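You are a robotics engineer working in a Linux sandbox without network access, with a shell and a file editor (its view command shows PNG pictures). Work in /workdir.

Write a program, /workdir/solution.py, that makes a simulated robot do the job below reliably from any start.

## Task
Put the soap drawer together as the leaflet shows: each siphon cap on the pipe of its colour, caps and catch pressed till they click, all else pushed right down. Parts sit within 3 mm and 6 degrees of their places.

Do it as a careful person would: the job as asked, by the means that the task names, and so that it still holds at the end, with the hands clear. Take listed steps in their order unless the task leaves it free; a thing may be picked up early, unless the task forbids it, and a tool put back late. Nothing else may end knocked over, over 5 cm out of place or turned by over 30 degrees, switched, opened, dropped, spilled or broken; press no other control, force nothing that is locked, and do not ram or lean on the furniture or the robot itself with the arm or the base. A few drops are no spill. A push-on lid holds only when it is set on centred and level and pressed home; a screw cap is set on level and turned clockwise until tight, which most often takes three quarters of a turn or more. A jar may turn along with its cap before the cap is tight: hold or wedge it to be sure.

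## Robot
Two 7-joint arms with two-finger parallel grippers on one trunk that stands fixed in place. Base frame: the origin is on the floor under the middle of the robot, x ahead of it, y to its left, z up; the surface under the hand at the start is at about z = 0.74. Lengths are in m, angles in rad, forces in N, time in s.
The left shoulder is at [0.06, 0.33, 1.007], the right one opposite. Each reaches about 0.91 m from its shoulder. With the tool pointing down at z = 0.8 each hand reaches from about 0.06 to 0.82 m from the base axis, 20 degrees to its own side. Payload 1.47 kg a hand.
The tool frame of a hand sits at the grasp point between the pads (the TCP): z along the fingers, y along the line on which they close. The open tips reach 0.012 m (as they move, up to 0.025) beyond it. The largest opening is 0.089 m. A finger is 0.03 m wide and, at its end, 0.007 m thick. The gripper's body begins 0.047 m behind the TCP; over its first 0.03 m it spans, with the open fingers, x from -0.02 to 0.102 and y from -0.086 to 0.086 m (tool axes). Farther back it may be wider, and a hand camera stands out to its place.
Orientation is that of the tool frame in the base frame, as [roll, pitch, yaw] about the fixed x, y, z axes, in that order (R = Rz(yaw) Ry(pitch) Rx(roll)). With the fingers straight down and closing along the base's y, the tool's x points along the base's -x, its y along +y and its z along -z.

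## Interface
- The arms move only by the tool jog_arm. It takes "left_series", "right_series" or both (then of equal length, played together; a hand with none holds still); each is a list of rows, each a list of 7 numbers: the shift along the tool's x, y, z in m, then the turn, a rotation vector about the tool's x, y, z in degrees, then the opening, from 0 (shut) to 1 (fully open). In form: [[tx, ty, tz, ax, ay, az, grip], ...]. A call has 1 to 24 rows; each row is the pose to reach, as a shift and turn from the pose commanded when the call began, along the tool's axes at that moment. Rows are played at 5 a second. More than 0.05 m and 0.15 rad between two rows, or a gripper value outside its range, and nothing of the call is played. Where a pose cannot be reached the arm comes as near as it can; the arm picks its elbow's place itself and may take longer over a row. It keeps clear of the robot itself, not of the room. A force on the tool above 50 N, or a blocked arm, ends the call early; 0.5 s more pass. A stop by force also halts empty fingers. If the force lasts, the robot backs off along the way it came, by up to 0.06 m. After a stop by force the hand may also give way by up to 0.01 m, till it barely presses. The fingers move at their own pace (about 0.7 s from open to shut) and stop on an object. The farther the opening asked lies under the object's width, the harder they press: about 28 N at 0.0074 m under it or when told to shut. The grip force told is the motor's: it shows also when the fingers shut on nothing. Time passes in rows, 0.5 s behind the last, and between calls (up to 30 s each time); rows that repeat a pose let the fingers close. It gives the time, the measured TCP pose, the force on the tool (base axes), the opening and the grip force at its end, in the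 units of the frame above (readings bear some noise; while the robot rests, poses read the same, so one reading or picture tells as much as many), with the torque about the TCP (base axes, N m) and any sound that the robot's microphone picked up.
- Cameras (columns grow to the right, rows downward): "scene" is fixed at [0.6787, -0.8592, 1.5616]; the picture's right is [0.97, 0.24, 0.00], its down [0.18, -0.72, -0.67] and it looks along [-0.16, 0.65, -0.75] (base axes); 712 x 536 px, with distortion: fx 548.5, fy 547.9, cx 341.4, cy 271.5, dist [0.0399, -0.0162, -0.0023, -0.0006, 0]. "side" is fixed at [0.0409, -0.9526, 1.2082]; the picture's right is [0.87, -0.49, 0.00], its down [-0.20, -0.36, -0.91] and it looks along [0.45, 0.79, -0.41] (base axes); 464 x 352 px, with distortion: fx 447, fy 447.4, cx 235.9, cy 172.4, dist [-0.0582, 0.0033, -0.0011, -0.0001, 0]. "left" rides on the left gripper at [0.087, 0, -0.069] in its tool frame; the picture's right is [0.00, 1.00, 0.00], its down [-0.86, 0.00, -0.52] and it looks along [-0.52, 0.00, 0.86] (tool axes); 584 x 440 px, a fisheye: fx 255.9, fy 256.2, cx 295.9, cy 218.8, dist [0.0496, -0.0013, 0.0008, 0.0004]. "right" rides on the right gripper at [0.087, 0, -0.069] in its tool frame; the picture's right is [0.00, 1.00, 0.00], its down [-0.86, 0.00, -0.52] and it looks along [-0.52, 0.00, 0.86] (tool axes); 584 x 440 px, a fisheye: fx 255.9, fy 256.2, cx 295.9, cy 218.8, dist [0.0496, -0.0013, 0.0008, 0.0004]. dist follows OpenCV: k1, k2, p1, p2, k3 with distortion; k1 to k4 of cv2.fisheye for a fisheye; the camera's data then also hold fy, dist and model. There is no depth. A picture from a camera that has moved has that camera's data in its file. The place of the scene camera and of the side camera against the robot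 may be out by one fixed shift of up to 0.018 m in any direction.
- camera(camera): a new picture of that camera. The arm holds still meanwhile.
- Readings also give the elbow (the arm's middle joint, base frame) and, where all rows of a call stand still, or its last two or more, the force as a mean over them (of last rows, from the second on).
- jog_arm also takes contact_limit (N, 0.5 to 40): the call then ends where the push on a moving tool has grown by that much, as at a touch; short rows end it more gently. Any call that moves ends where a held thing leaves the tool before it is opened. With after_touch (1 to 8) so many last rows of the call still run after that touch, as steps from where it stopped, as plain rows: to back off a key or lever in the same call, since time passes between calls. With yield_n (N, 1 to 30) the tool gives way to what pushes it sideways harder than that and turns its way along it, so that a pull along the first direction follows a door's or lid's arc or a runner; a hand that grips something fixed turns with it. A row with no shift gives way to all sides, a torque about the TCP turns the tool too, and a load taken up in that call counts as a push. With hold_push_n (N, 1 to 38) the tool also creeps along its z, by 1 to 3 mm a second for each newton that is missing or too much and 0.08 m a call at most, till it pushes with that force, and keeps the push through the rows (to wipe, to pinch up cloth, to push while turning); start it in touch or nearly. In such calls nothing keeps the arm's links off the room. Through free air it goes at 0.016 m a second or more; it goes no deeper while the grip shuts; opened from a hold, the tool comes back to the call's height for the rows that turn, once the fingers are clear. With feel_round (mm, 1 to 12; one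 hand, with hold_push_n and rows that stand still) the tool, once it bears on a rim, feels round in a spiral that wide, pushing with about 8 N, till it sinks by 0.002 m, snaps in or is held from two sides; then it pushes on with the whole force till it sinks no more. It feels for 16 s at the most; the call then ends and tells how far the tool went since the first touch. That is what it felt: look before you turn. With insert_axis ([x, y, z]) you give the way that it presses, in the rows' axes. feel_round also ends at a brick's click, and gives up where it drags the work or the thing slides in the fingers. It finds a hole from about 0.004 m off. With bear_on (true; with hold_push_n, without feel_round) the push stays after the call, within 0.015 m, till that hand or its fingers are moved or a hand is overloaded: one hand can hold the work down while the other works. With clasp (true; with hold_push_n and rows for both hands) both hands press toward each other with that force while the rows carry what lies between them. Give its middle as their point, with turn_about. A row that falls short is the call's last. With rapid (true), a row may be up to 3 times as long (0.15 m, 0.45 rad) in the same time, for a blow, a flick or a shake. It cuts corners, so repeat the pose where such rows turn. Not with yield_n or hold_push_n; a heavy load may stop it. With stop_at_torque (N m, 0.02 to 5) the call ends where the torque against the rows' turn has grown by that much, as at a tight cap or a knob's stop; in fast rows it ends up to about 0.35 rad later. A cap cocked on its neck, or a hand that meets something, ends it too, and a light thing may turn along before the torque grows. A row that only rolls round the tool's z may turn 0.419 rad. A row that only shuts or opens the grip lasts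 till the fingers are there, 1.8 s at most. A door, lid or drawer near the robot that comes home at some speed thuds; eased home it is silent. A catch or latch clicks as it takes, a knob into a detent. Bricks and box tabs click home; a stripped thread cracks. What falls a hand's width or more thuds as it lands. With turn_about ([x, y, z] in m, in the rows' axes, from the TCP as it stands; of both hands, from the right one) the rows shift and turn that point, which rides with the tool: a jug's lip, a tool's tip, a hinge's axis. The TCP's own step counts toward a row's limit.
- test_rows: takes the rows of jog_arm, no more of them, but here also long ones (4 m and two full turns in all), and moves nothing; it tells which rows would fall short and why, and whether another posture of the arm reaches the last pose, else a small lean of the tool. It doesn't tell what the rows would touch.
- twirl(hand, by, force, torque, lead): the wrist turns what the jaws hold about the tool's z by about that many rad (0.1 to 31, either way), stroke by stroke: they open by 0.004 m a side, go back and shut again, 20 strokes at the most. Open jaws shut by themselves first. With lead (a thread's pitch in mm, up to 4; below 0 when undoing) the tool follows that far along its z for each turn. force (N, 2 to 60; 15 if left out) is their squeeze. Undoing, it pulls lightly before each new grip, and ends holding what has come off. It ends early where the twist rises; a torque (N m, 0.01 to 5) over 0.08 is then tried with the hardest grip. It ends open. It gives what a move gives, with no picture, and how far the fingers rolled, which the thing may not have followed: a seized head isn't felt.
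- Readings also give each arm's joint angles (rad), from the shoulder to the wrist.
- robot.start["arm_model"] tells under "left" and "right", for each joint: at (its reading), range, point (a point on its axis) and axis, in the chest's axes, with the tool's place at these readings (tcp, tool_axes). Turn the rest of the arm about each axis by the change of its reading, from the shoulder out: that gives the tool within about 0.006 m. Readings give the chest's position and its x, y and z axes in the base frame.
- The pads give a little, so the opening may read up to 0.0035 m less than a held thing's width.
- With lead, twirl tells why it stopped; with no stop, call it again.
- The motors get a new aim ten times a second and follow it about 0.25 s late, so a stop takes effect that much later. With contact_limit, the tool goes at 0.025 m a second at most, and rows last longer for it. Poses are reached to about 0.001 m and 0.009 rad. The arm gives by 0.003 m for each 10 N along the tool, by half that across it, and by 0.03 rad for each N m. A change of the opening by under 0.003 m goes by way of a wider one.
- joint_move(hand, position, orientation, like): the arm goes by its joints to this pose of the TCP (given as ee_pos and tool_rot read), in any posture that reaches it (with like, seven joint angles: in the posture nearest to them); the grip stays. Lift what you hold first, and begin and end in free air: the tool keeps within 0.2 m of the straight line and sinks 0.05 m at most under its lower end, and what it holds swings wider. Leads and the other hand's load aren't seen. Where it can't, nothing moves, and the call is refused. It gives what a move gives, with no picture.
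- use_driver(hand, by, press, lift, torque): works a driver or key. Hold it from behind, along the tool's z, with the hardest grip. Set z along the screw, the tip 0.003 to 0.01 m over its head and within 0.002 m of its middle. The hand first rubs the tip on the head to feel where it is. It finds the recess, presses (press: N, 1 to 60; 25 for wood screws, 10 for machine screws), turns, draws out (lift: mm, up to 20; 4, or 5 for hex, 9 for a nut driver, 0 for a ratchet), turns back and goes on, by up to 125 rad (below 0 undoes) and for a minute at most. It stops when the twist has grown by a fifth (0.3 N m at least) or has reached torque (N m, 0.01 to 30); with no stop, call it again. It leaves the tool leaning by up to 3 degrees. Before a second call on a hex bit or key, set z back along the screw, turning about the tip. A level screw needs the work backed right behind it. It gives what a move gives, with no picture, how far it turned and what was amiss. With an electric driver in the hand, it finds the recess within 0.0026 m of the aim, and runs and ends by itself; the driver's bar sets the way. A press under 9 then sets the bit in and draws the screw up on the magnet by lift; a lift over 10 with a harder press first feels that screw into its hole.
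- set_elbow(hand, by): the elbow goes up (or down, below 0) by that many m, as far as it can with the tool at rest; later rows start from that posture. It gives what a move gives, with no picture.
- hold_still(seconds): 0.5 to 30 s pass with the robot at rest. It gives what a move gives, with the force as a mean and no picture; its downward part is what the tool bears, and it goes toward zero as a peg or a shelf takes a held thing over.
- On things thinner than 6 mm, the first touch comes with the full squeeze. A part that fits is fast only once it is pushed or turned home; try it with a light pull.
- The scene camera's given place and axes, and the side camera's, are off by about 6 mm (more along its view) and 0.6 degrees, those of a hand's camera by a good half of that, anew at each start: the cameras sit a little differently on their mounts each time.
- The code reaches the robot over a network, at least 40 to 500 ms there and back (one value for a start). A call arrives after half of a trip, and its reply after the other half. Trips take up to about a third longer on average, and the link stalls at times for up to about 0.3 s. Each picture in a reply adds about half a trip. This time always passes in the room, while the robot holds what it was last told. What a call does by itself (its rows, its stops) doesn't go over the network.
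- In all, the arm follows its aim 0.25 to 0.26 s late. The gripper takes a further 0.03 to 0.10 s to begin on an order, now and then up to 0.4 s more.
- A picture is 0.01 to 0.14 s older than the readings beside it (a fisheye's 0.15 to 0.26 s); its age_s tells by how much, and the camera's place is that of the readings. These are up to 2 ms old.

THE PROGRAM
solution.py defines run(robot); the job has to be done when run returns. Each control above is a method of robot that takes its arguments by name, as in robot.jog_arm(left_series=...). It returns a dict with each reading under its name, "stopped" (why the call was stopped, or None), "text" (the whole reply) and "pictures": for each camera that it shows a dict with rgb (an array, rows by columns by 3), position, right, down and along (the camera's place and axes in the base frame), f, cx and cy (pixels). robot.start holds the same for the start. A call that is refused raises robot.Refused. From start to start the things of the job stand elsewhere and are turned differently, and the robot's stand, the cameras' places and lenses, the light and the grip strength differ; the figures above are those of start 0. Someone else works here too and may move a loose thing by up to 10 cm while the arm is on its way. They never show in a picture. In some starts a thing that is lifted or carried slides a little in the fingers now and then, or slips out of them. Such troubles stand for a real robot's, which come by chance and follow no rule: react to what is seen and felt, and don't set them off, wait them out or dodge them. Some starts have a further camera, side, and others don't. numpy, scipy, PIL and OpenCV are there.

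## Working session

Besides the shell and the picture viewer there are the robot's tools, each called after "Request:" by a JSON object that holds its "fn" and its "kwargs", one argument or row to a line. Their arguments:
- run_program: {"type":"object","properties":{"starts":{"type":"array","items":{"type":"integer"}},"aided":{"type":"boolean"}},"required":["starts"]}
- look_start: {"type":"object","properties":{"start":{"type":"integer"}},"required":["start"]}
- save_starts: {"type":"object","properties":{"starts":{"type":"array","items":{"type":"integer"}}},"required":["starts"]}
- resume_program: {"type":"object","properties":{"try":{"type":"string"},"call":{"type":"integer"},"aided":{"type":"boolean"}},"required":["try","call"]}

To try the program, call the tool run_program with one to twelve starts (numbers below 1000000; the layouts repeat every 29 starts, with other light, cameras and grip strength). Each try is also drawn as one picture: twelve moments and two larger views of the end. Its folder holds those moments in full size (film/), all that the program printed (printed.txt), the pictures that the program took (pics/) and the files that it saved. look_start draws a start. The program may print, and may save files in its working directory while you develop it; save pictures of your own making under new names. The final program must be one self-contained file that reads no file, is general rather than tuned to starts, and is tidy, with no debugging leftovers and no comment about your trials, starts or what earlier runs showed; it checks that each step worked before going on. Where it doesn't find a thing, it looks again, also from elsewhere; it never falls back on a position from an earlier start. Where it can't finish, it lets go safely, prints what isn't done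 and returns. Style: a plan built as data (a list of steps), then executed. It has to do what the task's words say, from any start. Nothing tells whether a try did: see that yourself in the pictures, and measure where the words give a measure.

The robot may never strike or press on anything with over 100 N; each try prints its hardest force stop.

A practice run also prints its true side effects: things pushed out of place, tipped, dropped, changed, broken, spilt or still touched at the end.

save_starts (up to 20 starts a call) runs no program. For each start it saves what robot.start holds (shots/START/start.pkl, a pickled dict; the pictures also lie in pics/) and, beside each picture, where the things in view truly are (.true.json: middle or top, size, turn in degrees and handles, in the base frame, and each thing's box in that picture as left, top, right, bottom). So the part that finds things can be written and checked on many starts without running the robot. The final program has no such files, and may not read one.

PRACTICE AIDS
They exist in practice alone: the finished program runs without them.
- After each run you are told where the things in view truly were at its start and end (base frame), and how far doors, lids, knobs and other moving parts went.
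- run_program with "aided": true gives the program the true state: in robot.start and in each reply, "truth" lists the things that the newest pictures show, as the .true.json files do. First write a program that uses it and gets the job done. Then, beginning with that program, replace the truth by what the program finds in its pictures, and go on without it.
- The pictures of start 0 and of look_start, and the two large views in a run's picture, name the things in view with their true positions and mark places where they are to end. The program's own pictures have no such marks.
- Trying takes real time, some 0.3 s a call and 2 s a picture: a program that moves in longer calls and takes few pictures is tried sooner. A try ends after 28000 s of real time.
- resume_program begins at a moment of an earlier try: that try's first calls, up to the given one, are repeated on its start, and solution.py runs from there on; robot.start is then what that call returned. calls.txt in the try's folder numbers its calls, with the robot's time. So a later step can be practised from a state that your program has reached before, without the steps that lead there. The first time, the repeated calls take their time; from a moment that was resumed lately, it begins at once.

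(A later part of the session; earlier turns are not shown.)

Request:
{"fn": "run_program", "kwargs": {
  "starts": [147,148,150,152,156,157,160,162,163,166,170,173],
  "aided": true
}}

```text
start 147: the program ran to its end; ended at 1268 s after 643 calls; force stops 0; side effects: none; picture: runs/014_start147/film.png
truly, at the start (base frame, m): soap drawer shell middle [0.659, 0.026, 0.766], turned 98.0 degrees; long grey divider middle [0.871, 0.325, 0.747], turned 91.0 degrees; short orange divider middle [0.565, 0.292, 0.772], turned -94.0 degrees; green liquid gate middle [0.645, 0.287, 0.77], turned -94.0 degrees; purple gel cup middle [0.515, -0.132, 0.758], turned 129.0 degrees; black powder sieve middle [0.764, -0.139, 0.76], turned -137.0 degrees; teal softener cover middle [0.658, -0.361, 0.754], turned -100.0 degrees; white front panel middle [0.576, -0.227, 0.774], turned 178.0 degrees; blue siphon cap middle [0.59, -0.137, 0.756], turned -2.0 degrees; yellow siphon cap middle [0.681, -0.154, 0.756], turned 0.0 degrees; red release catch middle [0.719, 0.245, 0.762], turned 54.0 degrees
truly, at the end (base frame, m): soap drawer shell middle [0.602, -0.108, 0.766], turned 100.0 degrees; long grey divider middle [0.609, -0.101, 0.768], turned 100.0 degrees; short orange divider middle [0.603, -0.067, 0.768], turned -80.0 degrees; green liquid gate middle [0.571, -0.149, 0.766], turned 100.0 degrees; purple gel cup middle [0.655, -0.135, 0.762], turned -80.0 degrees; black powder sieve middle [0.544, -0.153, 0.764], turned -80.0 degrees; teal softener cover middle [0.652, -0.058, 0.794], turned 100.0 degrees; white front panel middle [0.718, -0.088, 0.775], turned 100.0 degrees; blue siphon cap middle [0.63, -0.062, 0.768], turned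 -80.0 degrees; yellow siphon cap middle [0.544, -0.077, 0.768], turned 169.0 degrees; red release catch middle [0.491, -0.086, 0.779], turned 99.0 degrees; grey draining rack middle [0.648, 0.252, 0.752], turned -94.0 degrees

start 148: the program ran to its end; ended at 1289 s after 687 calls; force stops 0; side effects: none; picture: runs/014_start148/film.png
truly, at the start (base frame, m): soap drawer shell middle [0.683, -0.05, 0.766], turned -90.0 degrees; long grey divider middle [0.6, 0.131, 0.758], turned 12.0 degrees; short orange divider middle [0.603, 0.224, 0.772], turned -77.0 degrees; green liquid gate middle [0.681, 0.242, 0.77], turned -77.0 degrees; purple gel cup middle [0.513, -0.022, 0.758], turned 79.0 degrees; black powder sieve middle [0.841, -0.12, 0.76], turned -76.0 degrees; teal softener cover middle [0.664, -0.399, 0.754], turned 73.0 degrees; white front panel middle [0.576, -0.274, 0.774], turned -6.0 degrees; blue siphon cap middle [0.52, -0.181, 0.756], turned -60.0 degrees; yellow siphon cap middle [0.738, -0.245, 0.756], turned -44.0 degrees; red release catch middle [0.83, 0.01, 0.754], turned -26.0 degrees; grey draining rack middle [0.694, 0.209, 0.752], turned -77.0 degrees
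truly, at the end (base frame, m): soap drawer shell middle [0.597, -0.003, 0.766], turned -89.0 degrees; long grey divider middle [0.589, -0.009, 0.768], turned -89.0 degrees; short orange divider middle [0.59, -0.044, 0.768], turned 92.0 degrees; green liquid gate middle [0.635, 0.033, 0.766], turned 91.0 degrees; purple gel cup middle [0.548, 0.032, 0.762], turned 91.0 degrees; black powder sieve middle [0.661, 0.033, 0.764], turned -89.0 degrees; teal softener cover middle [0.54, -0.046, 0.794], turned -89.0 degrees; white front panel middle [0.479, -0.007, 0.775], turned -89.0 degrees; blue siphon cap middle [0.562, -0.045, 0.768], turned 125.0 degrees; yellow siphon cap middle [0.65, -0.043, 0.768], turned -109.0 degrees; red release catch middle [0.704, -0.042, 0.779], turned -88.0 degrees

start 150: the program ran to its end; ended at 974 s after 513 calls; force stops 0; side effects: none; picture: runs/014_start150/film.png
truly, at the start (base frame, m): soap drawer shell middle [0.525, -0.007, 0.766], turned -93.0 degrees; long grey divider middle [0.687, 0.14, 0.747], turned -82.0 degrees; short orange divider middle [0.397, 0.242, 0.772], turned -69.0 degrees; green liquid gate middle [0.471, 0.271, 0.77], turned -69.0 degrees; purple gel cup middle [0.822, -0.264, 0.758], turned 86.0 degrees; black powder sieve middle [0.643, -0.235, 0.76], turned -168.0 degrees; teal softener cover middle [0.449, -0.322, 0.754], turned 111.0 degrees; white front panel middle [0.581, -0.161, 0.774], turned 7.0 degrees; blue siphon cap middle [0.392, -0.134, 0.756], turned 66.0 degrees; yellow siphon cap middle [0.554, -0.227, 0.756], turned -13.0 degrees; red release catch middle [0.71, 0.315, 0.754], turned 3.0 degrees; grey draining rack middle [0.489, 0.24, 0.752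], turned -69.0 degrees
truly, at the end (base frame, m): soap drawer shell middle [0.523, -0.004, 0.766], turned -92.0 degrees; long grey divider middle [0.513, -0.009, 0.768], turned -92.0 degrees; short orange divider middle [0.512, -0.045, 0.768], turned -92.0 degrees; green liquid gate middle [0.562, 0.03, 0.766], turned -93.0 degrees; purple gel cup middle [0.476, 0.034, 0.762], turned 87.0 degrees; black powder sieve middle [0.589, 0.029, 0.764], turned -93.0 degrees; teal softener cover middle [0.462, -0.043, 0.794], turned -92.0 degrees; white front panel middle [0.405, 0.0, 0.775], turned -93.0 degrees; blue siphon cap middle [0.485, -0.044, 0.768], turned 39.0 degrees; yellow siphon cap middle [0.573, -0.048, 0.768], turned -51.0 degrees; red release catch middle [0.626, -0.05, 0.779], turned 88.0 degrees; grey draining rack middle [0.489, 0.24, 0.752], turned -69.0 degrees

start 152: the program ran to its end; ended at 1105 s after 632 calls; force stops 0; side effects: none; picture: runs/014_start152/film.png
truly, at the start (base frame, m): soap drawer shell middle [0.579, -0.066, 0.766], turned -90.0 degrees; long grey divider middle [0.645, 0.214, 0.754], turned -155.0 degrees; short orange divider middle [0.498, 0.218, 0.772], turned -68.0 degrees; green liquid gate middle [0.567, 0.261, 0.77], turned -68.0 degrees; purple gel cup middle [0.719, -0.313, 0.758], turned -74.0 degrees; black powder sieve middle [0.739, -0.072, 0.76], turned -77.0 degrees; teal softener cover middle [0.545, -0.35, 0.754], turned 99.0 degrees; white front panel middle [0.41, -0.39, 0.774], turned -101.0 degrees; blue siphon cap middle [0.406, -0.135, 0.756], turned -172.0 degrees; yellow siphon cap middle [0.547, -0.221, 0.756], turned -88.0 degrees; red release catch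 middle [0.702, 0.13, 0.754], turned -72.0 degrees; grey draining rack middle [0.59, 0.216, 0.752], turned -68.0 degrees
truly, at the end (base frame, m): soap drawer shell middle [0.504, -0.004, 0.766], turned -90.0 degrees; long grey divider middle [0.496, -0.008, 0.768], turned -90.0 degrees; short orange divider middle [0.496, -0.044, 0.768], turned -90.0 degrees; green liquid gate middle [0.542, 0.032, 0.766], turned -90.0 degrees; purple gel cup middle [0.456, 0.033, 0.762], turned -90.0 degrees; black powder sieve middle [0.57, 0.033, 0.764], turned -90.0 degrees; teal softener cover middle [0.445, -0.043, 0.794], turned -90.0 degrees; white front panel middle [0.386, -0.003, 0.775], turned -90.0 degrees; blue siphon cap middle [0.468, -0.044, 0.768], turned -121.0 degrees; yellow siphon cap middle [0.556, -0.045, 0.768], turned 118.0 degrees; red release catch middle [0.609, -0.045, 0.779], turned 90.0 degrees; grey draining rack middle [0.591, 0.217, 0.752], turned -69.0 degrees

start 156: the program ran to its end; ended at 942 s after 535 calls; force stops 0; side effects: none; picture: runs/014_start156/film.png
truly, at the start (base frame, m): soap drawer shell middle [0.64, -0.061, 0.766], turned 90.0 degrees; long grey divider middle [0.528, 0.098, 0.753], turned 76.0 degrees; short orange divider middle [0.584, 0.22, 0.772], turned -108.0 degrees; green liquid gate middle [0.66, 0.195, 0.77], turned -108.0 degrees; purple gel cup middle [0.872, -0.344, 0.758], turned 47.0 degrees; black powder sieve middle [0.702, -0.3, 0.76], turned -112.0 degrees; teal softener cover middle [0.652, -0.422, 0.754], turned 47.0 degrees; white front panel middle [0.515, -0.286, 0.774], turned -68.0 degrees; blue siphon cap middle [0.492, -0.088, 0.756], turned -29.0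 degrees; yellow siphon cap middle [0.7, -0.183, 0.756], turned -69.0 degrees; red release catch middle [0.729, 0.088, 0.762], turned -54.0 degrees; grey draining rack middle [0.654, 0.16, 0.752], turned -108.0 degrees
truly, at the end (base frame, m): soap drawer shell middle [0.585, -0.095, 0.766], turned 90.0 degrees; long grey divider middle [0.593, -0.09, 0.768], turned 90.0 degrees; short orange divider middle [0.593, -0.054, 0.768], turned 90.0 degrees; green liquid gate middle [0.547, -0.131, 0.766], turned -91.0 degrees; purple gel cup middle [0.633, -0.131, 0.762], turned 90.0 degrees; black powder sieve middle [0.521, -0.131, 0.764], turned -90.0 degrees; teal softener cover middle [0.643, -0.055, 0.794], turned 90.0 degrees; white front panel middle [0.703, -0.095, 0.775], turned 90.0 degrees; blue siphon cap middle [0.621, -0.054, 0.768], turned -42.0 degrees; yellow siphon cap middle [0.533, -0.054, 0.768], turned 101.0 degrees; red release catch middle [0.479, -0.054, 0.779], turned 89.0 degrees

start 157: the program ran to its end; ended at 1475 s after 975 calls; force stops 0; side effects: none; picture: runs/014_start157/film.png
truly, at the start (base frame, m): soap drawer shell middle [0.633, -0.118, 0.766], turned -79.0 degrees; long grey divider middle [0.72, 0.199, 0.752], turned -121.0 degrees; short orange divider middle [0.539, 0.153, 0.772], turned -97.0 degrees; green liquid gate middle [0.619, 0.142, 0.77], turned -97.0 degrees; purple gel cup middle [0.545, -0.503, 0.758], turned -18.0 degrees; black powder sieve middle [0.908, -0.309, 0.76], turned 44.0 degrees; teal softener cover middle [0.649, -0.478, 0.754], turned 102.0 degrees; white front panel middle [0.678, -0.37, 0.774], turned -162.0 degrees; blue siphon cap middle [0.55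, -0.255, 0.756], turned -124.0 degrees; yellow siphon cap middle [0.659, -0.274, 0.756], turned -136.0 degrees; red release catch middle [0.789, -0.048, 0.754], turned -75.0 degrees; grey draining rack middle [0.619, 0.107, 0.752], turned -97.0 degrees
truly, at the end (base frame, m): soap drawer shell middle [0.61, -0.096, 0.766], turned -77.0 degrees; long grey divider middle [0.605, -0.103, 0.768], turned -77.0 degrees; short orange divider middle [0.612, -0.138, 0.768], turned -78.0 degrees; green liquid gate middle [0.64, -0.053, 0.766], turned 104.0 degrees; purple gel cup middle [0.555, -0.072, 0.762], turned -78.0 degrees; black powder sieve middle [0.666, -0.046, 0.764], turned -76.0 degrees; teal softener cover middle [0.563, -0.148, 0.8], turned -77.0 degrees; white front panel middle [0.678, -0.37, 0.774], turned -162.0 degrees; blue siphon cap middle [0.584, -0.144, 0.768], turned -121.0 degrees; yellow siphon cap middle [0.67, -0.125, 0.768], turned 18.0 degrees; red release catch middle [0.789, -0.048, 0.754], turned -75.0 degrees

start 160: the program ran to its end; ended at 831 s after 485 calls; force stops 0; side effects: none; picture: runs/014_start160/film.png
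truly, at the start (base frame, m): soap drawer shell middle [0.607, 0.006, 0.766], turned -91.0 degrees; long grey divider middle [0.595, 0.388, 0.747], turned 18.0 degrees; short orange divider middle [0.56, 0.227, 0.772], turned -89.0 degrees; green liquid gate middle [0.64, 0.229, 0.77], turned -89.0 degrees; purple gel cup middle [0.742, -0.155, 0.758], turned 171.0 degrees; black powder sieve middle [0.836, -0.296, 0.76], turned -139.0 degrees; teal softener cover middle [0.569, -0.268, 0.754], turned -108.0 degrees; white front panel middle [0.545, -0.434, 0.774], turned 26.0 degrees; blue siphon cap middle [0.434, -0.055, 0.756], turned -98.0 degrees; yellow siphon cap middle [0.663, -0.136, 0.756], turned 24.0 degrees; red release catch middle [0.599, 0.228, 0.762], turned -10.0 degrees; grey draining rack middle [0.646, 0.194, 0.752], turned -89.0 degrees
truly, at the end (base frame, m): soap drawer shell middle [0.605, 0.008, 0.766], turned -90.0 degrees; long grey divider middle [0.596, 0.003, 0.768], turned -90.0 degrees; short orange divider middle [0.597, -0.033, 0.768], turned 91.0 degrees; green liquid gate middle [0.642, 0.044, 0.766], turned 89.0 degrees; purple gel cup middle [0.557, 0.044, 0.762], turned -90.0 degrees; black powder sieve middle [0.671, 0.044, 0.764], turned -91.0 degrees; teal softener cover middle [0.547, -0.032, 0.794], turned -90.0 degrees; white front panel middle [0.487, 0.007, 0.775], turned -90.0 degrees; blue siphon cap middle [0.569, -0.033, 0.768], turned -87.0 degrees; yellow siphon cap middle [0.657, -0.033, 0.768], turned -118.0 degrees; red release catch middle [0.71, -0.033, 0.779], turned -89.0 degrees; grey draining rack middle [0.648, 0.194, 0.752], turned -89.0 degrees

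start 162: the program ran to its end; ended at 983 s after 577 calls; force stops 0; side effects: none; picture: runs/014_start162/film.png
truly, at the start (base frame, m): soap drawer shell middle [0.635, 0.124, 0.766], turned 107.0 degrees; long grey divider middle [0.434, 0.222, 0.747], turned 88.0 degrees; short orange divider middle [0.553, 0.386, 0.772], turned -73.0 degrees; green liquid gate middle [0.629, 0.41, 0.77], turned -73.0 degrees; purple gel cup middle [0.711, -0.116, 0.758], turned -117.0 degrees; black powder sieve middle [0.717, -0.239, 0.76], turned 168.0 degrees; teal softener cover middle [0.549, -0.286, 0.754], turned -177.0 degrees; white front panel middle [0.464, -0.155, 0.774], turned -89.0 degrees; blue siphon cap middle [0.472, 0.033, 0.756], turned -105.0 degrees; yellow siphon cap middle [0.517, -0.151, 0.756], turned -29.0 degrees; red release catch middle [0.737, 0.399, 0.762], turned 171.0 degrees; grey draining rack middle [0.644, 0.378, 0.752], turned -73.0 degrees
truly, at the end (base frame, m): soap drawer shell middle [0.562, 0.003, 0.766], turned 108.0 degrees; long grey divider middle [0.568, 0.011, 0.768], turned 108.0 degrees; short orange divider middle [0.557, 0.045, 0.768], turned 108.0 degrees; green liquid gate middle [0.536, -0.041, 0.766], turned -73.0 degrees; purple gel cup middle [0.619, -0.016, 0.762], turned 108.0 degrees; black powder sieve middle [0.51, -0.05, 0.764], turned 108.0 degrees; teal softener cover middle [0.605, 0.06, 0.794], turned 108.0 degrees; white front panel middle [0.674, 0.039, 0.775], turned 108.0 degrees; blue siphon cap middle [0.584, 0.053, 0.768], turned -4.0 degrees; yellow siphon cap middle [0.5, 0.027, 0.768], turned 51.0 degrees; red release catch middle [0.449, 0.011, 0.779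], turned 108.0 degrees; grey draining rack middle [0.646, 0.379, 0.752], turned -73.0 degrees

start 163: the program ran to its end; ended at 499 s after 272 calls; force stops 0; side effects: none; picture: runs/014_start163/film.png
truly, at the start (base frame, m): soap drawer shell middle [0.585, -0.018, 0.766], turned -104.0 degrees; long grey divider middle [0.547, 0.157, 0.771], turned -110.0 degrees; short orange divider middle [0.543, 0.256, 0.772], turned -92.0 degrees; green liquid gate middle [0.623, 0.252, 0.77], turned -92.0 degrees; purple gel cup middle [0.779, -0.168, 0.758], turned -2.0 degrees; black powder sieve middle [0.775, -0.338, 0.76], turned -92.0 degrees; teal softener cover middle [0.611, -0.371, 0.754], turned 119.0 degrees; white front panel middle [0.464, -0.39, 0.774], turned 81.0 degrees; blue siphon cap middle [0.538, -0.173, 0.756], turned 61.0 degrees; yellow siphon cap middle [0.701, -0.161, 0.756], turned 21.0 degrees; red release catch middle [0.679, 0.243, 0.762], turned 35.0 degrees
truly, at the end (base frame, m): soap drawer shell middle [0.585, -0.02, 0.766], turned -105.0 degrees; long grey divider middle [0.547, 0.157, 0.771], turned -110.0 degrees; short orange divider middle [0.543, 0.256, 0.772], turned -92.0 degrees; green liquid gate middle [0.623, 0.252, 0.77], turned -92.0 degrees; purple gel cup middle [0.779, -0.168, 0.758], turned -2.0 degrees; black powder sieve middle [0.775, -0.338, 0.76], turned -92.0 degrees; teal softener cover middle [0.611, -0.371, 0.754], turned 119.0 degrees; white front panel middle [0.464, -0.39, 0.774], turned 81.0 degrees; blue siphon cap middle [0.54, -0.05, 0.768], turned 12.0 degrees; yellow siphon cap middle [0.625, -0.072, 0.768], turned -151.0 degrees; red release catch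 middle [0.679, 0.243, 0.762], turned 35.0 degrees; soap drawer leaflet middle [0.977, 0.044, 0.873], turned -95.0 degrees; grey draining rack middle [0.626, 0.217, 0.752], turned -92.0 degrees; scouring cream bottle middle [1.05, 0.35, 0.85], turned -105.0 degrees

start 166: the program ran to its end; ended at 1165 s after 547 calls; force stops 0; side effects: none; picture: runs/014_start166/film.png
truly, at the start (base frame, m): soap drawer shell middle [0.617, -0.01, 0.766], turned 75.0 degrees; long grey divider middle [0.827, 0.286, 0.747], turned -112.0 degrees; short orange divider middle [0.528, 0.242, 0.772], turned -88.0 degrees; green liquid gate middle [0.608, 0.245, 0.77], turned -88.0 degrees; purple gel cup middle [0.835, -0.032, 0.758], turned -20.0 degrees; black powder sieve middle [0.772, -0.223, 0.76], turned 153.0 degrees; teal softener cover middle [0.571, -0.321, 0.754], turned 26.0 degrees; white front panel middle [0.703, -0.455, 0.774], turned 12.0 degrees; blue siphon cap middle [0.579, -0.2, 0.756], turned 169.0 degrees; yellow siphon cap middle [0.692, -0.191, 0.756], turned -162.0 degrees; red release catch middle [0.68, 0.322, 0.754], turned -89.0 degrees; grey draining rack middle [0.615, 0.211, 0.752], turned -88.0 degrees
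truly, at the end (base frame, m): soap drawer shell middle [0.621, -0.009, 0.766], turned 76.0 degrees; long grey divider middle [0.63, -0.006, 0.768], turned 76.0 degrees; short orange divider middle [0.638, 0.029, 0.768], turned 77.0 degrees; green liquid gate middle [0.576, -0.035, 0.766], turned 76.0 degrees; purple gel cup middle [0.659, -0.055, 0.762], turned 76.0 degrees; black powder sieve middle [0.55, -0.027, 0.764], turned -103.0 degrees; teal softener cover middle [0.688, 0.018, 0.794], turned 76.0 degrees; white front panel middle [0.703, -0.455, 0.774], turned 12.0 degrees; blue siphon cap middle [0.666, 0.023, 0.768], turned -42.0 degrees; yellow siphon cap middle [0.58, 0.044, 0.768], turned 139.0 degrees; red release catch middle [0.605, 0.053, 0.751], turned -73.0 degrees; grey draining rack middle [0.614, 0.211, 0.752], turned -88.0 degrees; soap drawer leaflet middle [1.006, -0.072, 0.873], turned -83.0 degrees

start 170: the program ran to its end; ended at 83 s after 57 calls; force stops 0; side effects: none; picture: runs/014_start170/film.png
truly, at the start (base frame, m): soap drawer shell middle [0.72, -0.086, 0.766], turned 77.0 degrees; long grey divider middle [0.864, 0.179, 0.747], turned -92.0 degrees; short orange divider middle [0.575, 0.256, 0.772], turned -100.0 degrees; green liquid gate middle [0.654, 0.243, 0.77], turned -100.0 degrees; purple gel cup middle [0.842, -0.305, 0.758], turned -146.0 degrees; black powder sieve middle [0.757, -0.292, 0.76], turned 101.0 degrees; teal softener cover middle [0.597, -0.444, 0.754], turned -110.0 degrees; white front panel middle [0.603, -0.321, 0.774], turned 167.0 degrees; blue siphon cap middle [0.59, -0.246, 0.756], turned -25.0 degrees; yellow siphon cap middle [0.527, -0.131,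 0.756], turned -77.0 degrees; red release catch middle [0.751, 0.185, 0.762], turned -50.0 degrees; grey draining rack middle [0.653, 0.207, 0.752], turned -100.0 degrees
truly, at the end (base frame, m): soap drawer shell middle [0.77, -0.132, 0.766], turned 78.0 degrees; long grey divider middle [0.864, 0.179, 0.747], turned -92.0 degrees; short orange divider middle [0.575, 0.256, 0.772], turned -100.0 degrees; green liquid gate middle [0.654, 0.243, 0.77], turned -100.0 degrees; purple gel cup middle [0.842, -0.305, 0.758], turned -146.0 degrees; black powder sieve middle [0.757, -0.292, 0.76], turned 101.0 degrees; teal softener cover middle [0.597, -0.444, 0.754], turned -110.0 degrees; white front panel middle [0.603, -0.321, 0.774], turned 167.0 degrees; blue siphon cap middle [0.59, -0.246, 0.756], turned -25.0 degrees; yellow siphon cap middle [0.527, -0.131, 0.756], turned -77.0 degrees; red release catch middle [0.751, 0.185, 0.762], turned -50.0 degrees; grey draining rack middle [0.653, 0.207, 0.752], turned -100.0 degrees; soap drawer leaflet middle [1.039, -0.033, 0.873], turned -84.0 degrees
"solution.py", line 2042, in run
    print(trouble)
    ~~~~~^^^^^^^^^
  File "solution.py", line 2141, in print
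    if ST['bad']>=MAXBAD or 'shell was not' in a[0]: raise RuntimeError('abort')
                            ^^^^^^^^^^^^^^^^^^^^^^^
TypeError: argument of type 'Trouble' is not iterable

start 173: the program ran to its end; ended at 1376 s after 931 calls; force stops 0; side effects: none; picture: runs/014_start173/film.png
truly, at the start (base frame, m): soap drawer shell middle [0.655, -0.004, 0.766], turned -90.0 degrees; long grey divider middle [0.745, 0.182, 0.755], turned 102.0 degrees; short orange divider middle [0.54, 0.27, 0.772], turned -90.0 degrees; green liquid gate middle [0.62, 0.27, 0.77], turned -90.0 degrees; purple gel cup middle [0.797, -0.189, 0.758], turned -97.0 degrees; black powder sieve middle [0.715, -0.165, 0.76], turned 75.0 degrees; teal softener cover middle [0.721, -0.398, 0.754], turned 83.0 degrees; white front panel middle [0.489, -0.291, 0.774], turned -88.0 degrees; blue siphon cap middle [0.484, 0.019, 0.756], turned -13.0 degrees; yellow siphon cap middle [0.595, -0.208, 0.756], turned -156.0 degrees; red release catch middle [0.603, 0.369, 0.754], turned -130.0 degrees; grey draining rack middle [0.625, 0.235, 0.752], turned -90.0 degrees
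truly, at the end (base frame, m): soap drawer shell middle [0.553, 0.01, 0.766], turned -89.0 degrees; long grey divider middle [0.547, 0.005, 0.768], turned -89.0 degrees; short orange divider middle [0.546, -0.031, 0.768], turned 90.0 degrees; green liquid gate middle [0.591, 0.046, 0.766], turned -88.0 degrees; purple gel cup middle [0.505, 0.045, 0.762], turned 91.0 degrees; black powder sieve middle [0.618, 0.047, 0.764], turned 91.0 degrees; teal softener cover middle [0.495, -0.032, 0.794], turned -90.0 degrees; white front panel middle [0.435, 0.007, 0.775], turned -89.0 degrees; blue siphon cap middle [0.518, -0.032, 0.768], turned -44.0 degrees; yellow siphon cap middle [0.606, -0.031, 0.768], turned -34.0 degrees; red release catch middle [0.659, -0.03, 0.779], turned -89.0 degrees; grey draining rack middle [0.625, 0.235, 0.752], turned -90.0 degrees
```

```bash
cd /workdir; ls runs/014_start147 | grep -v pkl; for s in 147 148 150 152 156 157 160 162 163 166 170 173; do echo "== $s"; grep -E "PRINT|FLIP|feel_round|left the tool|set_aside|ABORT|press " runs/014_start$s/log.txt | cut -c1-130 | awk '{$1=$1};1' | head -16; done
```

```text
calls.txt
film
film.png
log.txt
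pics
printed.txt
solution.py
== 147
529 1048 push 10.0 {'feel_round': 3} F [-0.3 0.7 0. ] tool [ 724.5 -117.1 822.9] z1.2
561 1107 push 10.0 {'feel_round': 3} F [-0.3 0.3 0.8] tool [ 723.7 -116.9 823.9] z1.2
596 1172 push 10.0 {'feel_round': 3} F [-0.8 -0.8 -0.3] tool [ 722.8 -114.3 823.8] z1.9
628 1235 push 10.0 {'feel_round': 3} F [-0.3 0.6 -0.6] tool [ 724.1 -114. 823.7] z1.5
643 1268 PRINT The drawer is put together.
== 148
483 914 push 10.0 {'feel_round': 3} F [-0.4 0.2 0.6] tool [648.5 34.7 784. ] z3.4
687 1288 PRINT The drawer is put together.
== 150
376 738 push 10.0 {'feel_round': 3} F [-2.4 -1. 6.9] tool [475.3 34.9 783.8] z5.8
513 974 PRINT The drawer is put together.
== 152
119 223 PRINT yellow cap: the yellow cap is no longer where it was seen
236 424 FLIP orange divider 0.70 -> 0.73
480 804 PRINT red catch: no hand can get hold of the red catch
491 835 PRINT red catch: no hand can get hold of the red catch
503 870 PRINT red catch: no hand can get hold of the red catch
512 894 PRINT red catch: no hand can get hold of the red catch
521 912 PRINT red catch: no hand can get hold of the red catch
530 930 PRINT red catch: no hand can get hold of the red catch
632 1105 PRINT The drawer is put together.
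632 1105 ABORT
== 156
215 392 FLIP orange divider 0.67 -> 0.73
484 852 push 10.0 {'feel_round': 3} F [ 0.7 -0.2 0.8] tool [469. -50.9 813.5] z24.6
521 920 push 10.0 {'feel_round': 3} F [0.4 0.2 1.1] tool [ 704.8 -121.5 823. ] z0.6
535 942 PRINT The drawer is put together.
== 157
176 280 PRINT long grey divider: the fingers did not get hold of the long grey divider
202 318 PRINT long grey divider: the fingers did not get hold of the long grey divider
225 356 PRINT long grey divider: the fingers did not get hold of the long grey divider
245 379 ~ jog_arm stopped in row 2 (left hand): the held thing left the tool; the commanded pose is now the measured one {}
247 383 PRINT long grey divider: the fingers did not get hold of the long grey divider
266 411 PRINT long grey divider: the fingers did not get hold of the long grey divider
289 450 PRINT long grey divider: the fingers did not get hold of the long grey divider
362 561 FLIP orange divider 0.58 -> 0.65
376 588 PRINT orange divider: the orange divider slipped out of the fingers
378 591 ~ jog_arm stopped in row 1 (left hand): the held thing left the tool; the commanded pose is now the measured one {}
604 929 push 10.0 {'feel_round': 3} F [1.5 0. 0.8] tool [ 533.8 -157.9 824.9] z42.6
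615 945 press teal cover
633 972 press teal cover
673 1030 push 10.0 {'feel_round': 3} F [-0.7 0.7 1.2] tool [ 533.9 -156.9 826.1] z42.5
684 1046 press teal cover
702 1072 press teal cover
== 160
313 558 push 10.0 {'feel_round': 3} F [0.4 0.4 1.1] tool [670.4 38.5 792.8] z4.6
485 830 PRINT The drawer is put together.
== 162
105 191 PRINT yellow cap: the yellow cap has moved
127 225 PRINT yellow cap: the fingers did not get hold of the yellow cap
503 844 FLIP white front panel 0.18 -> 0.23
526 883 FLIP white front panel 0.40 -> 0.56
538 915 FLIP white front panel 0.34 -> 0.53
563 960 push 10.0 {'feel_round': 3} F [-0.1 0. 0.5] tool [682.3 17.5 823. ] z1.3
577 983 PRINT The drawer is put together.
== 163
142 250 PRINT long grey divider: the fingers did not get hold of the long grey divider
169 302 PRINT long grey divider: the fingers did not get hold of the long grey divider
181 320 FLIP long grey divider 0.25 -> 0.27
181 320 PRINT long grey divider: no hand can get hold of the long grey divider
193 342 PRINT long grey divider: no hand can get hold of the long grey divider
219 397 PRINT long grey divider: the fingers did not get hold of the long grey divider
235 427 PRINT long grey divider: no hand can get hold of the long grey divider
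247 452 PRINT long grey divider: no hand can get hold of the long grey divider
272 499 PRINT long grey divider: the fingers did not get hold of the long grey divider
272 499 ABORT
== 166
90 190 push 10.0 {'feel_round': 3} F [0.3 0.7 1.6] tool [663.3 21.5 795.2] z9.2
386 730 push 10.0 {'feel_round': 3} F [-0.4 -1. 0.9] tool [658. -55.6 783.7] z3.1
441 823 PRINT red catch: no hand can get hold of the red catch
450 862 PRINT red catch: no hand can get hold of the red catch
459 897 PRINT red catch: no hand can get hold of the red catch
468 932 PRINT red catch: no hand can get hold of the red catch
477 965 PRINT red catch: no hand can get hold of the red catch
486 999 PRINT red catch: no hand can get hold of the red catch
532 1133 ~ jog_arm stopped in row 6 (right hand): the held thing left the tool; the commanded pose is now the measured one {}
532 1133 PRINT red catch: the red catch slipped out of the fingers
547 1165 PRINT red catch: no hand can get hold of the red catch
547 1165 ABORT
== 170
57 82 PRINT the shell was not seen clearly
== 173
344 545 PRINT black sieve: the right hand found no way
369 558 PRINT black sieve: the right hand found no way
394 571 PRINT black sieve: the right hand found no way
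441 630 press black sieve
455 650 press black sieve
509 735 press black sieve
524 755 press black sieve
631 923 push 10.0 {'feel_round': 3} F [ 0.1 -0.3 0.4] tool [471.2 -29.4 828.7] z47.5
664 964 press teal cover
684 997 press teal cover
743 1086 press teal cover
761 1114 press teal cover
818 1202 press teal cover
924 1376 PRINT The drawer is put together.
```

```bash
cd /workdir; sed -i "s/or 'shell was not' in a\[0\]//" tail.py; S(){ grep -v PRINT runs/014_start$1/log.txt | awk -v a=$2 -v b=$3 '$1>=a&&$1<=b' | cut -c1-165 | awk '{$1=$1};1'; }; S 147 520 580; echo; S 157 585 680
```

```text
522 1033 refit shell r94,l95 0.56 d [-1.2 -0.6 0.2] 0.1deg err [-0. 0. 0.]
522 1033 gauge r94,l95 0.53 [0.53, 0.54, 0.54, 0.54] 0.54 [ 0.1 -0.4 0.7] r[-0.3 0. 0.6] err [ 1. -2. -0.]
524 1037 feel 5.0 True left [1.1 0.7 0.9] F [ 0.6 -0.4 -1. ] z56.2
528 1042 feel 5.0 False left [ 0.2 0.3 51.9] F [-0.6 0.8 -0.6] z50.7
529 1048 ~ jog_arm stopped in row 2 (right hand): it sank and bears again, or is held from two sides; the commanded pose is now the measure {'the right tool wen
529 1048 push 10.0 {'feel_round': 3} F [-0.3 0.7 0. ] tool [ 724.5 -117.1 822.9] z1.2
530 1050 push 10.0 F [-3.1 -1.2 9.4] tool [ 724.7 -117. 822.9] z1.2
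531 1052 push 1.0 F [ 0. -0.4 -0.3] tool [ 724.7 -117.2 823.1] z1.4
532 1054 opening 26.0 -> 26.5 F [0.3 0.3 0.7]
533 1056 clicked False
533 1056 inspect white front panel
541 1070 refit shell r96,r97 0.46 d [ 2.7 1.4 -0.4] 0.1deg err [ 3. 0. -0.]
541 1070 refit white front panel r96,r97 0.37 d [-4. -0.4 -1.4] 0.3deg err [-0. -1. -1.]
541 1070 => seen True off [ 0.2 4. -0.5] r[0. 0. 0.3] [ 4.03 -0.47 0.28]
541 1070 seize white front panel [r w12 o28 t12 c0.37]
544 1074 refit white front panel r98 0.49 d [0.7 2. 0. ] 0.2deg err [ 0. 1. -1.]
544 1074 refit white front panel r98,r96,r97 0.31 d [0.7 0. 0.1] 0.0deg err [ 0. -1. -1.]
546 1079 feel 5.0 True left [-0.5 1.1 0.1] F [-0.1 0.1 0.2]
548 1082 opening 0.0 -> 11.9 F [0.2 1.1 0.1]
549 1084 insert white front panel [r w12 o26 t12 c0.25]
555 1091 refit shell r99,l100 0.53 d [-3.6 -0.1 0.4] 0.3deg err [-0. 0. 0.]
555 1091 gauge r99,l100 0.54 [0.54, 0.55, 0.54, 0.55] 0.55 [ 0.5 -0.6 -1.5] r[-0.3 0.2 0.5] err [ 1. -1. -1.]
557 1096 feel 5.0 True left [-0.7 -1. 0.2] F [ 0.1 0.2 -0.1] z55.5
560 1100 feel 5.0 False left [ 0.3 0.2 53.1] F [0.6 0.3 0.2] z51.9
561 1107 ~ jog_arm stopped in row 2 (right hand): it sank and bears again, or is held from two sides; the commanded pose is now the measure {'the right tool wen
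561 1107 push 10.0 {'feel_round': 3} F [-0.3 0.3 0.8] tool [ 723.7 -116.9 823.9] z1.2
562 1109 push 10.0 F [-4. -0.1 8.8] tool [ 724. -116.8 823.8] z1.2
563 1111 push 1.0 F [ 1. -0.6 -1.6] tool [ 723.8 -116.9 824. ] z1.3
564 1112 opening 26.0 -> 26.5 F [ 0. -0.1 -0.7]
565 1115 clicked False
565 1115 inspect white front panel
573 1128 refit shell r101,r102 0.42 d [ 3. -1.3 -0.4] 0.3deg err [ 4. 1. -0.]
573 1128 refit white front panel r101,r102 0.46 d [-4.2 -1.2 -1.3] 0.1deg err [-0. -1. -1.]
573 1128 => seen True off [-0.5 4.3 -0.5] r[0. 0. 0.1] [ 4.31 -0.51 0.12]
573 1128 seize white front panel [r w12 o28 t12 c0.37]
576 1133 refit white front panel r103 0.49 d [1.1 2.5 0. ] 0.1deg err [ 1. 1. -1.]
576 1133 refit white front panel r103,r101,r102 0.35 d [ 0. -0.1 0. ] 0.1deg err [-0. -1. -1.]
578 1138 feel 5.0 True left [ 0.7 0.2 -0.9] F [ 0.6 0.6 -0.4]
580 1141 opening 0.0 -> 12.0 F [-0.1 0.9 -0.1]

585 899 feel 5.0 True left [ 0.5 -0.3 1.1] F [ 0.1 -0.6 -0.1]
588 902 opening 0.0 -> 35.9 F [0. 0. 1.7]
589 904 insert teal cover [r w36 o50 t0 c0.00]
596 915 refit shell r107,l108 0.49 d [2.5 0.4 0.4] 0.0deg err [ 1. 2. -0.]
596 915 gauge r107,l108 0.42 [0.33, 0.42, 0.41, 0.45, 0.2, 0.19] 0.45 [-2.3 0.5 0.4] r[-0.2 -0.4 -1.6] err [-2. -0. -0.]
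598 920 feel 5.0 True left [ 0.6 0.9 -0.1] F [ 0.5 -0.1 -0.4] z54.8
603 924 feel 5.0 False left [-0. 1.1 12.8] F [-0.2 0. 1.5] z50.8
604 929 ~ jog_arm stopped in row 2 (right hand): it sank and bears again, or is held from two sides; the commanded pose is now the measure {'the right tool wen
604 929 push 10.0 {'feel_round': 3} F [1.5 0. 0.8] tool [ 533.8 -157.9 824.9] z42.6
605 931 push 10.0 F [-2.5 -1.9 10.9] tool [ 534.6 -157.2 824.6] z42.3
606 933 push 15.0 F [-3. -1.8 13.8] tool [ 534.6 -157. 824.6] z42.4
607 934 push 1.0 F [-0.3 0. 0.3] tool [ 533.9 -157.8 824.9] z42.6
608 935 opening 50.0 -> 50.2 F [-0.7 -0.4 1.4]
609 938 clicked False
609 938 inspect teal cover
615 945 refit shell r109,r110 0.65 d [-0.6 -1.2 0.1] 0.3deg err [-0. 1. 0.]
615 945 refit teal cover r109,r110 0.51 d [1.2 0.5 1.6] 5.7deg err [-3. 0. -1.]
615 945 => seen True off [-0.2 1.3 4.2] r[5.7 0.3 0.6] [0.24 4.12 5.73]
615 945 press teal cover
623 958 feel 5.0 False left [ 0.4 0.9 10. ] F [ 0.1 0.2 -0.1]
624 960 push 10.0 F [-3.4 0.5 9.7] tool [ 543.1 -153.6 837.6]
625 962 push 15.0 F [-4.2 -1.3 14.4] tool [ 543.4 -153.4 837.5]
626 963 push 1.0 F [-0.3 0.1 1.3] tool [ 542.4 -154.2 837.7]
627 965 inspect teal cover
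633 972 refit shell r111,r112 0.64 d [ 0.5 -0.6 0.1] 0.0deg err [-1. 0. 0.]
633 972 refit teal cover r111,r112 0.52 d [ 2.9 -0.3 2. ] 1.7deg err [-1. -0. 1.]
633 972 => seen True off [0.7 4. 6.2] r[ 5.5 -1.3 -0.1] [2.65 6.09 5.69]
633 972 press teal cover
638 981 feel 5.0 False left [-0.3 1.3 10.1] F [ 1. -0.1 -0.6]
639 983 push 10.0 F [-1. 0.2 8. ] tool [ 546.2 -152.6 837.8]
640 984 push 15.0 F [-3.5 -1.7 14.4] tool [ 546.2 -152.6 837.7]
641 986 push 1.0 F [-0.9 0.3 1.8] tool [ 545.1 -153.6 837.9]
642 988 inspect teal cover
648 995 refit shell r113,r114 0.65 d [0.8 0.1 0. ] 0.0deg err [-0. -0. 0.]
648 995 refit teal cover r113,r114 0.50 d [ 0. -0. -0.2] 0.4deg err [-1. -0. 1.]
648 995 => seen True off [0.7 4.1 6. ] r[ 5.4 -1.2 -0.4] [2.74 5.92 5.5 ]
648 995 seize teal cover [r w36 o52 t5 c0.02]
651 1001 refit teal cover r115 0.66 d [-2. 1. -0.7] 2.1deg err [-3. 0. -0.]
651 1001 refit teal cover r115,r113,r114 0.43 d [-1.1 0.2 0.5] 1.8deg err [-3. -0. 1.]
653 1004 feel 5.0 True left [-1.2 1.1 0.2] F [ 1.1 -0.2 -0.1]
656 1007 opening 0.0 -> 36.0 F [ 0.4 -0.6 0.7]
657 1009 insert teal cover [r w36 o50 t0 c0.00]
663 1014 refit shell r116,l117 0.51 d [ 2. 2.1 -0.2] 0.1deg err [ 2. 2. -0.]
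663 1014 gauge r116,l117 0.51 [0.51, 0.51, 0.51, 0.51, 0.16, 0.2] 0.51 [-0.2 0.2 1.8] r[-0.1 0.1 -0.1] err [-2. -1. 0.]
665 1019 feel 5.0 True left [ 0.4 0.4 -1.2] F [ 0. 0. -0.9] z53.9
672 1025 feel 5.0 False left [ 1.1 1.2 13. ] F [-0.8 0.7 -0.1] z51.0
673 1030 ~ jog_arm stopped in row 2 (right hand): it sank and bears again, or is held from two sides; the commanded pose is now the measure {'the right tool wen
673 1030 push 10.0 {'feel_round': 3} F [-0.7 0.7 1.2] tool [ 533.9 -156.9 826.1] z42.5
674 1032 push 10.0 F [-2.2 -1.9 7.3] tool [ 534.7 -156.3 825.9] z42.4
675 1033 push 15.0 F [-4.3 -2.1 15.1] tool [ 534.7 -156.2 825.9] z42.4
676 1035 push 1.0 F [ 0.9 -0.5 0. ] tool [ 534.1 -156.9 826.1] z42.6
677 1036 opening 50.0 -> 50.2 F [-0.1 -0.2 0.2]
678 1038 clicked False
678 1038 inspect teal cover
```

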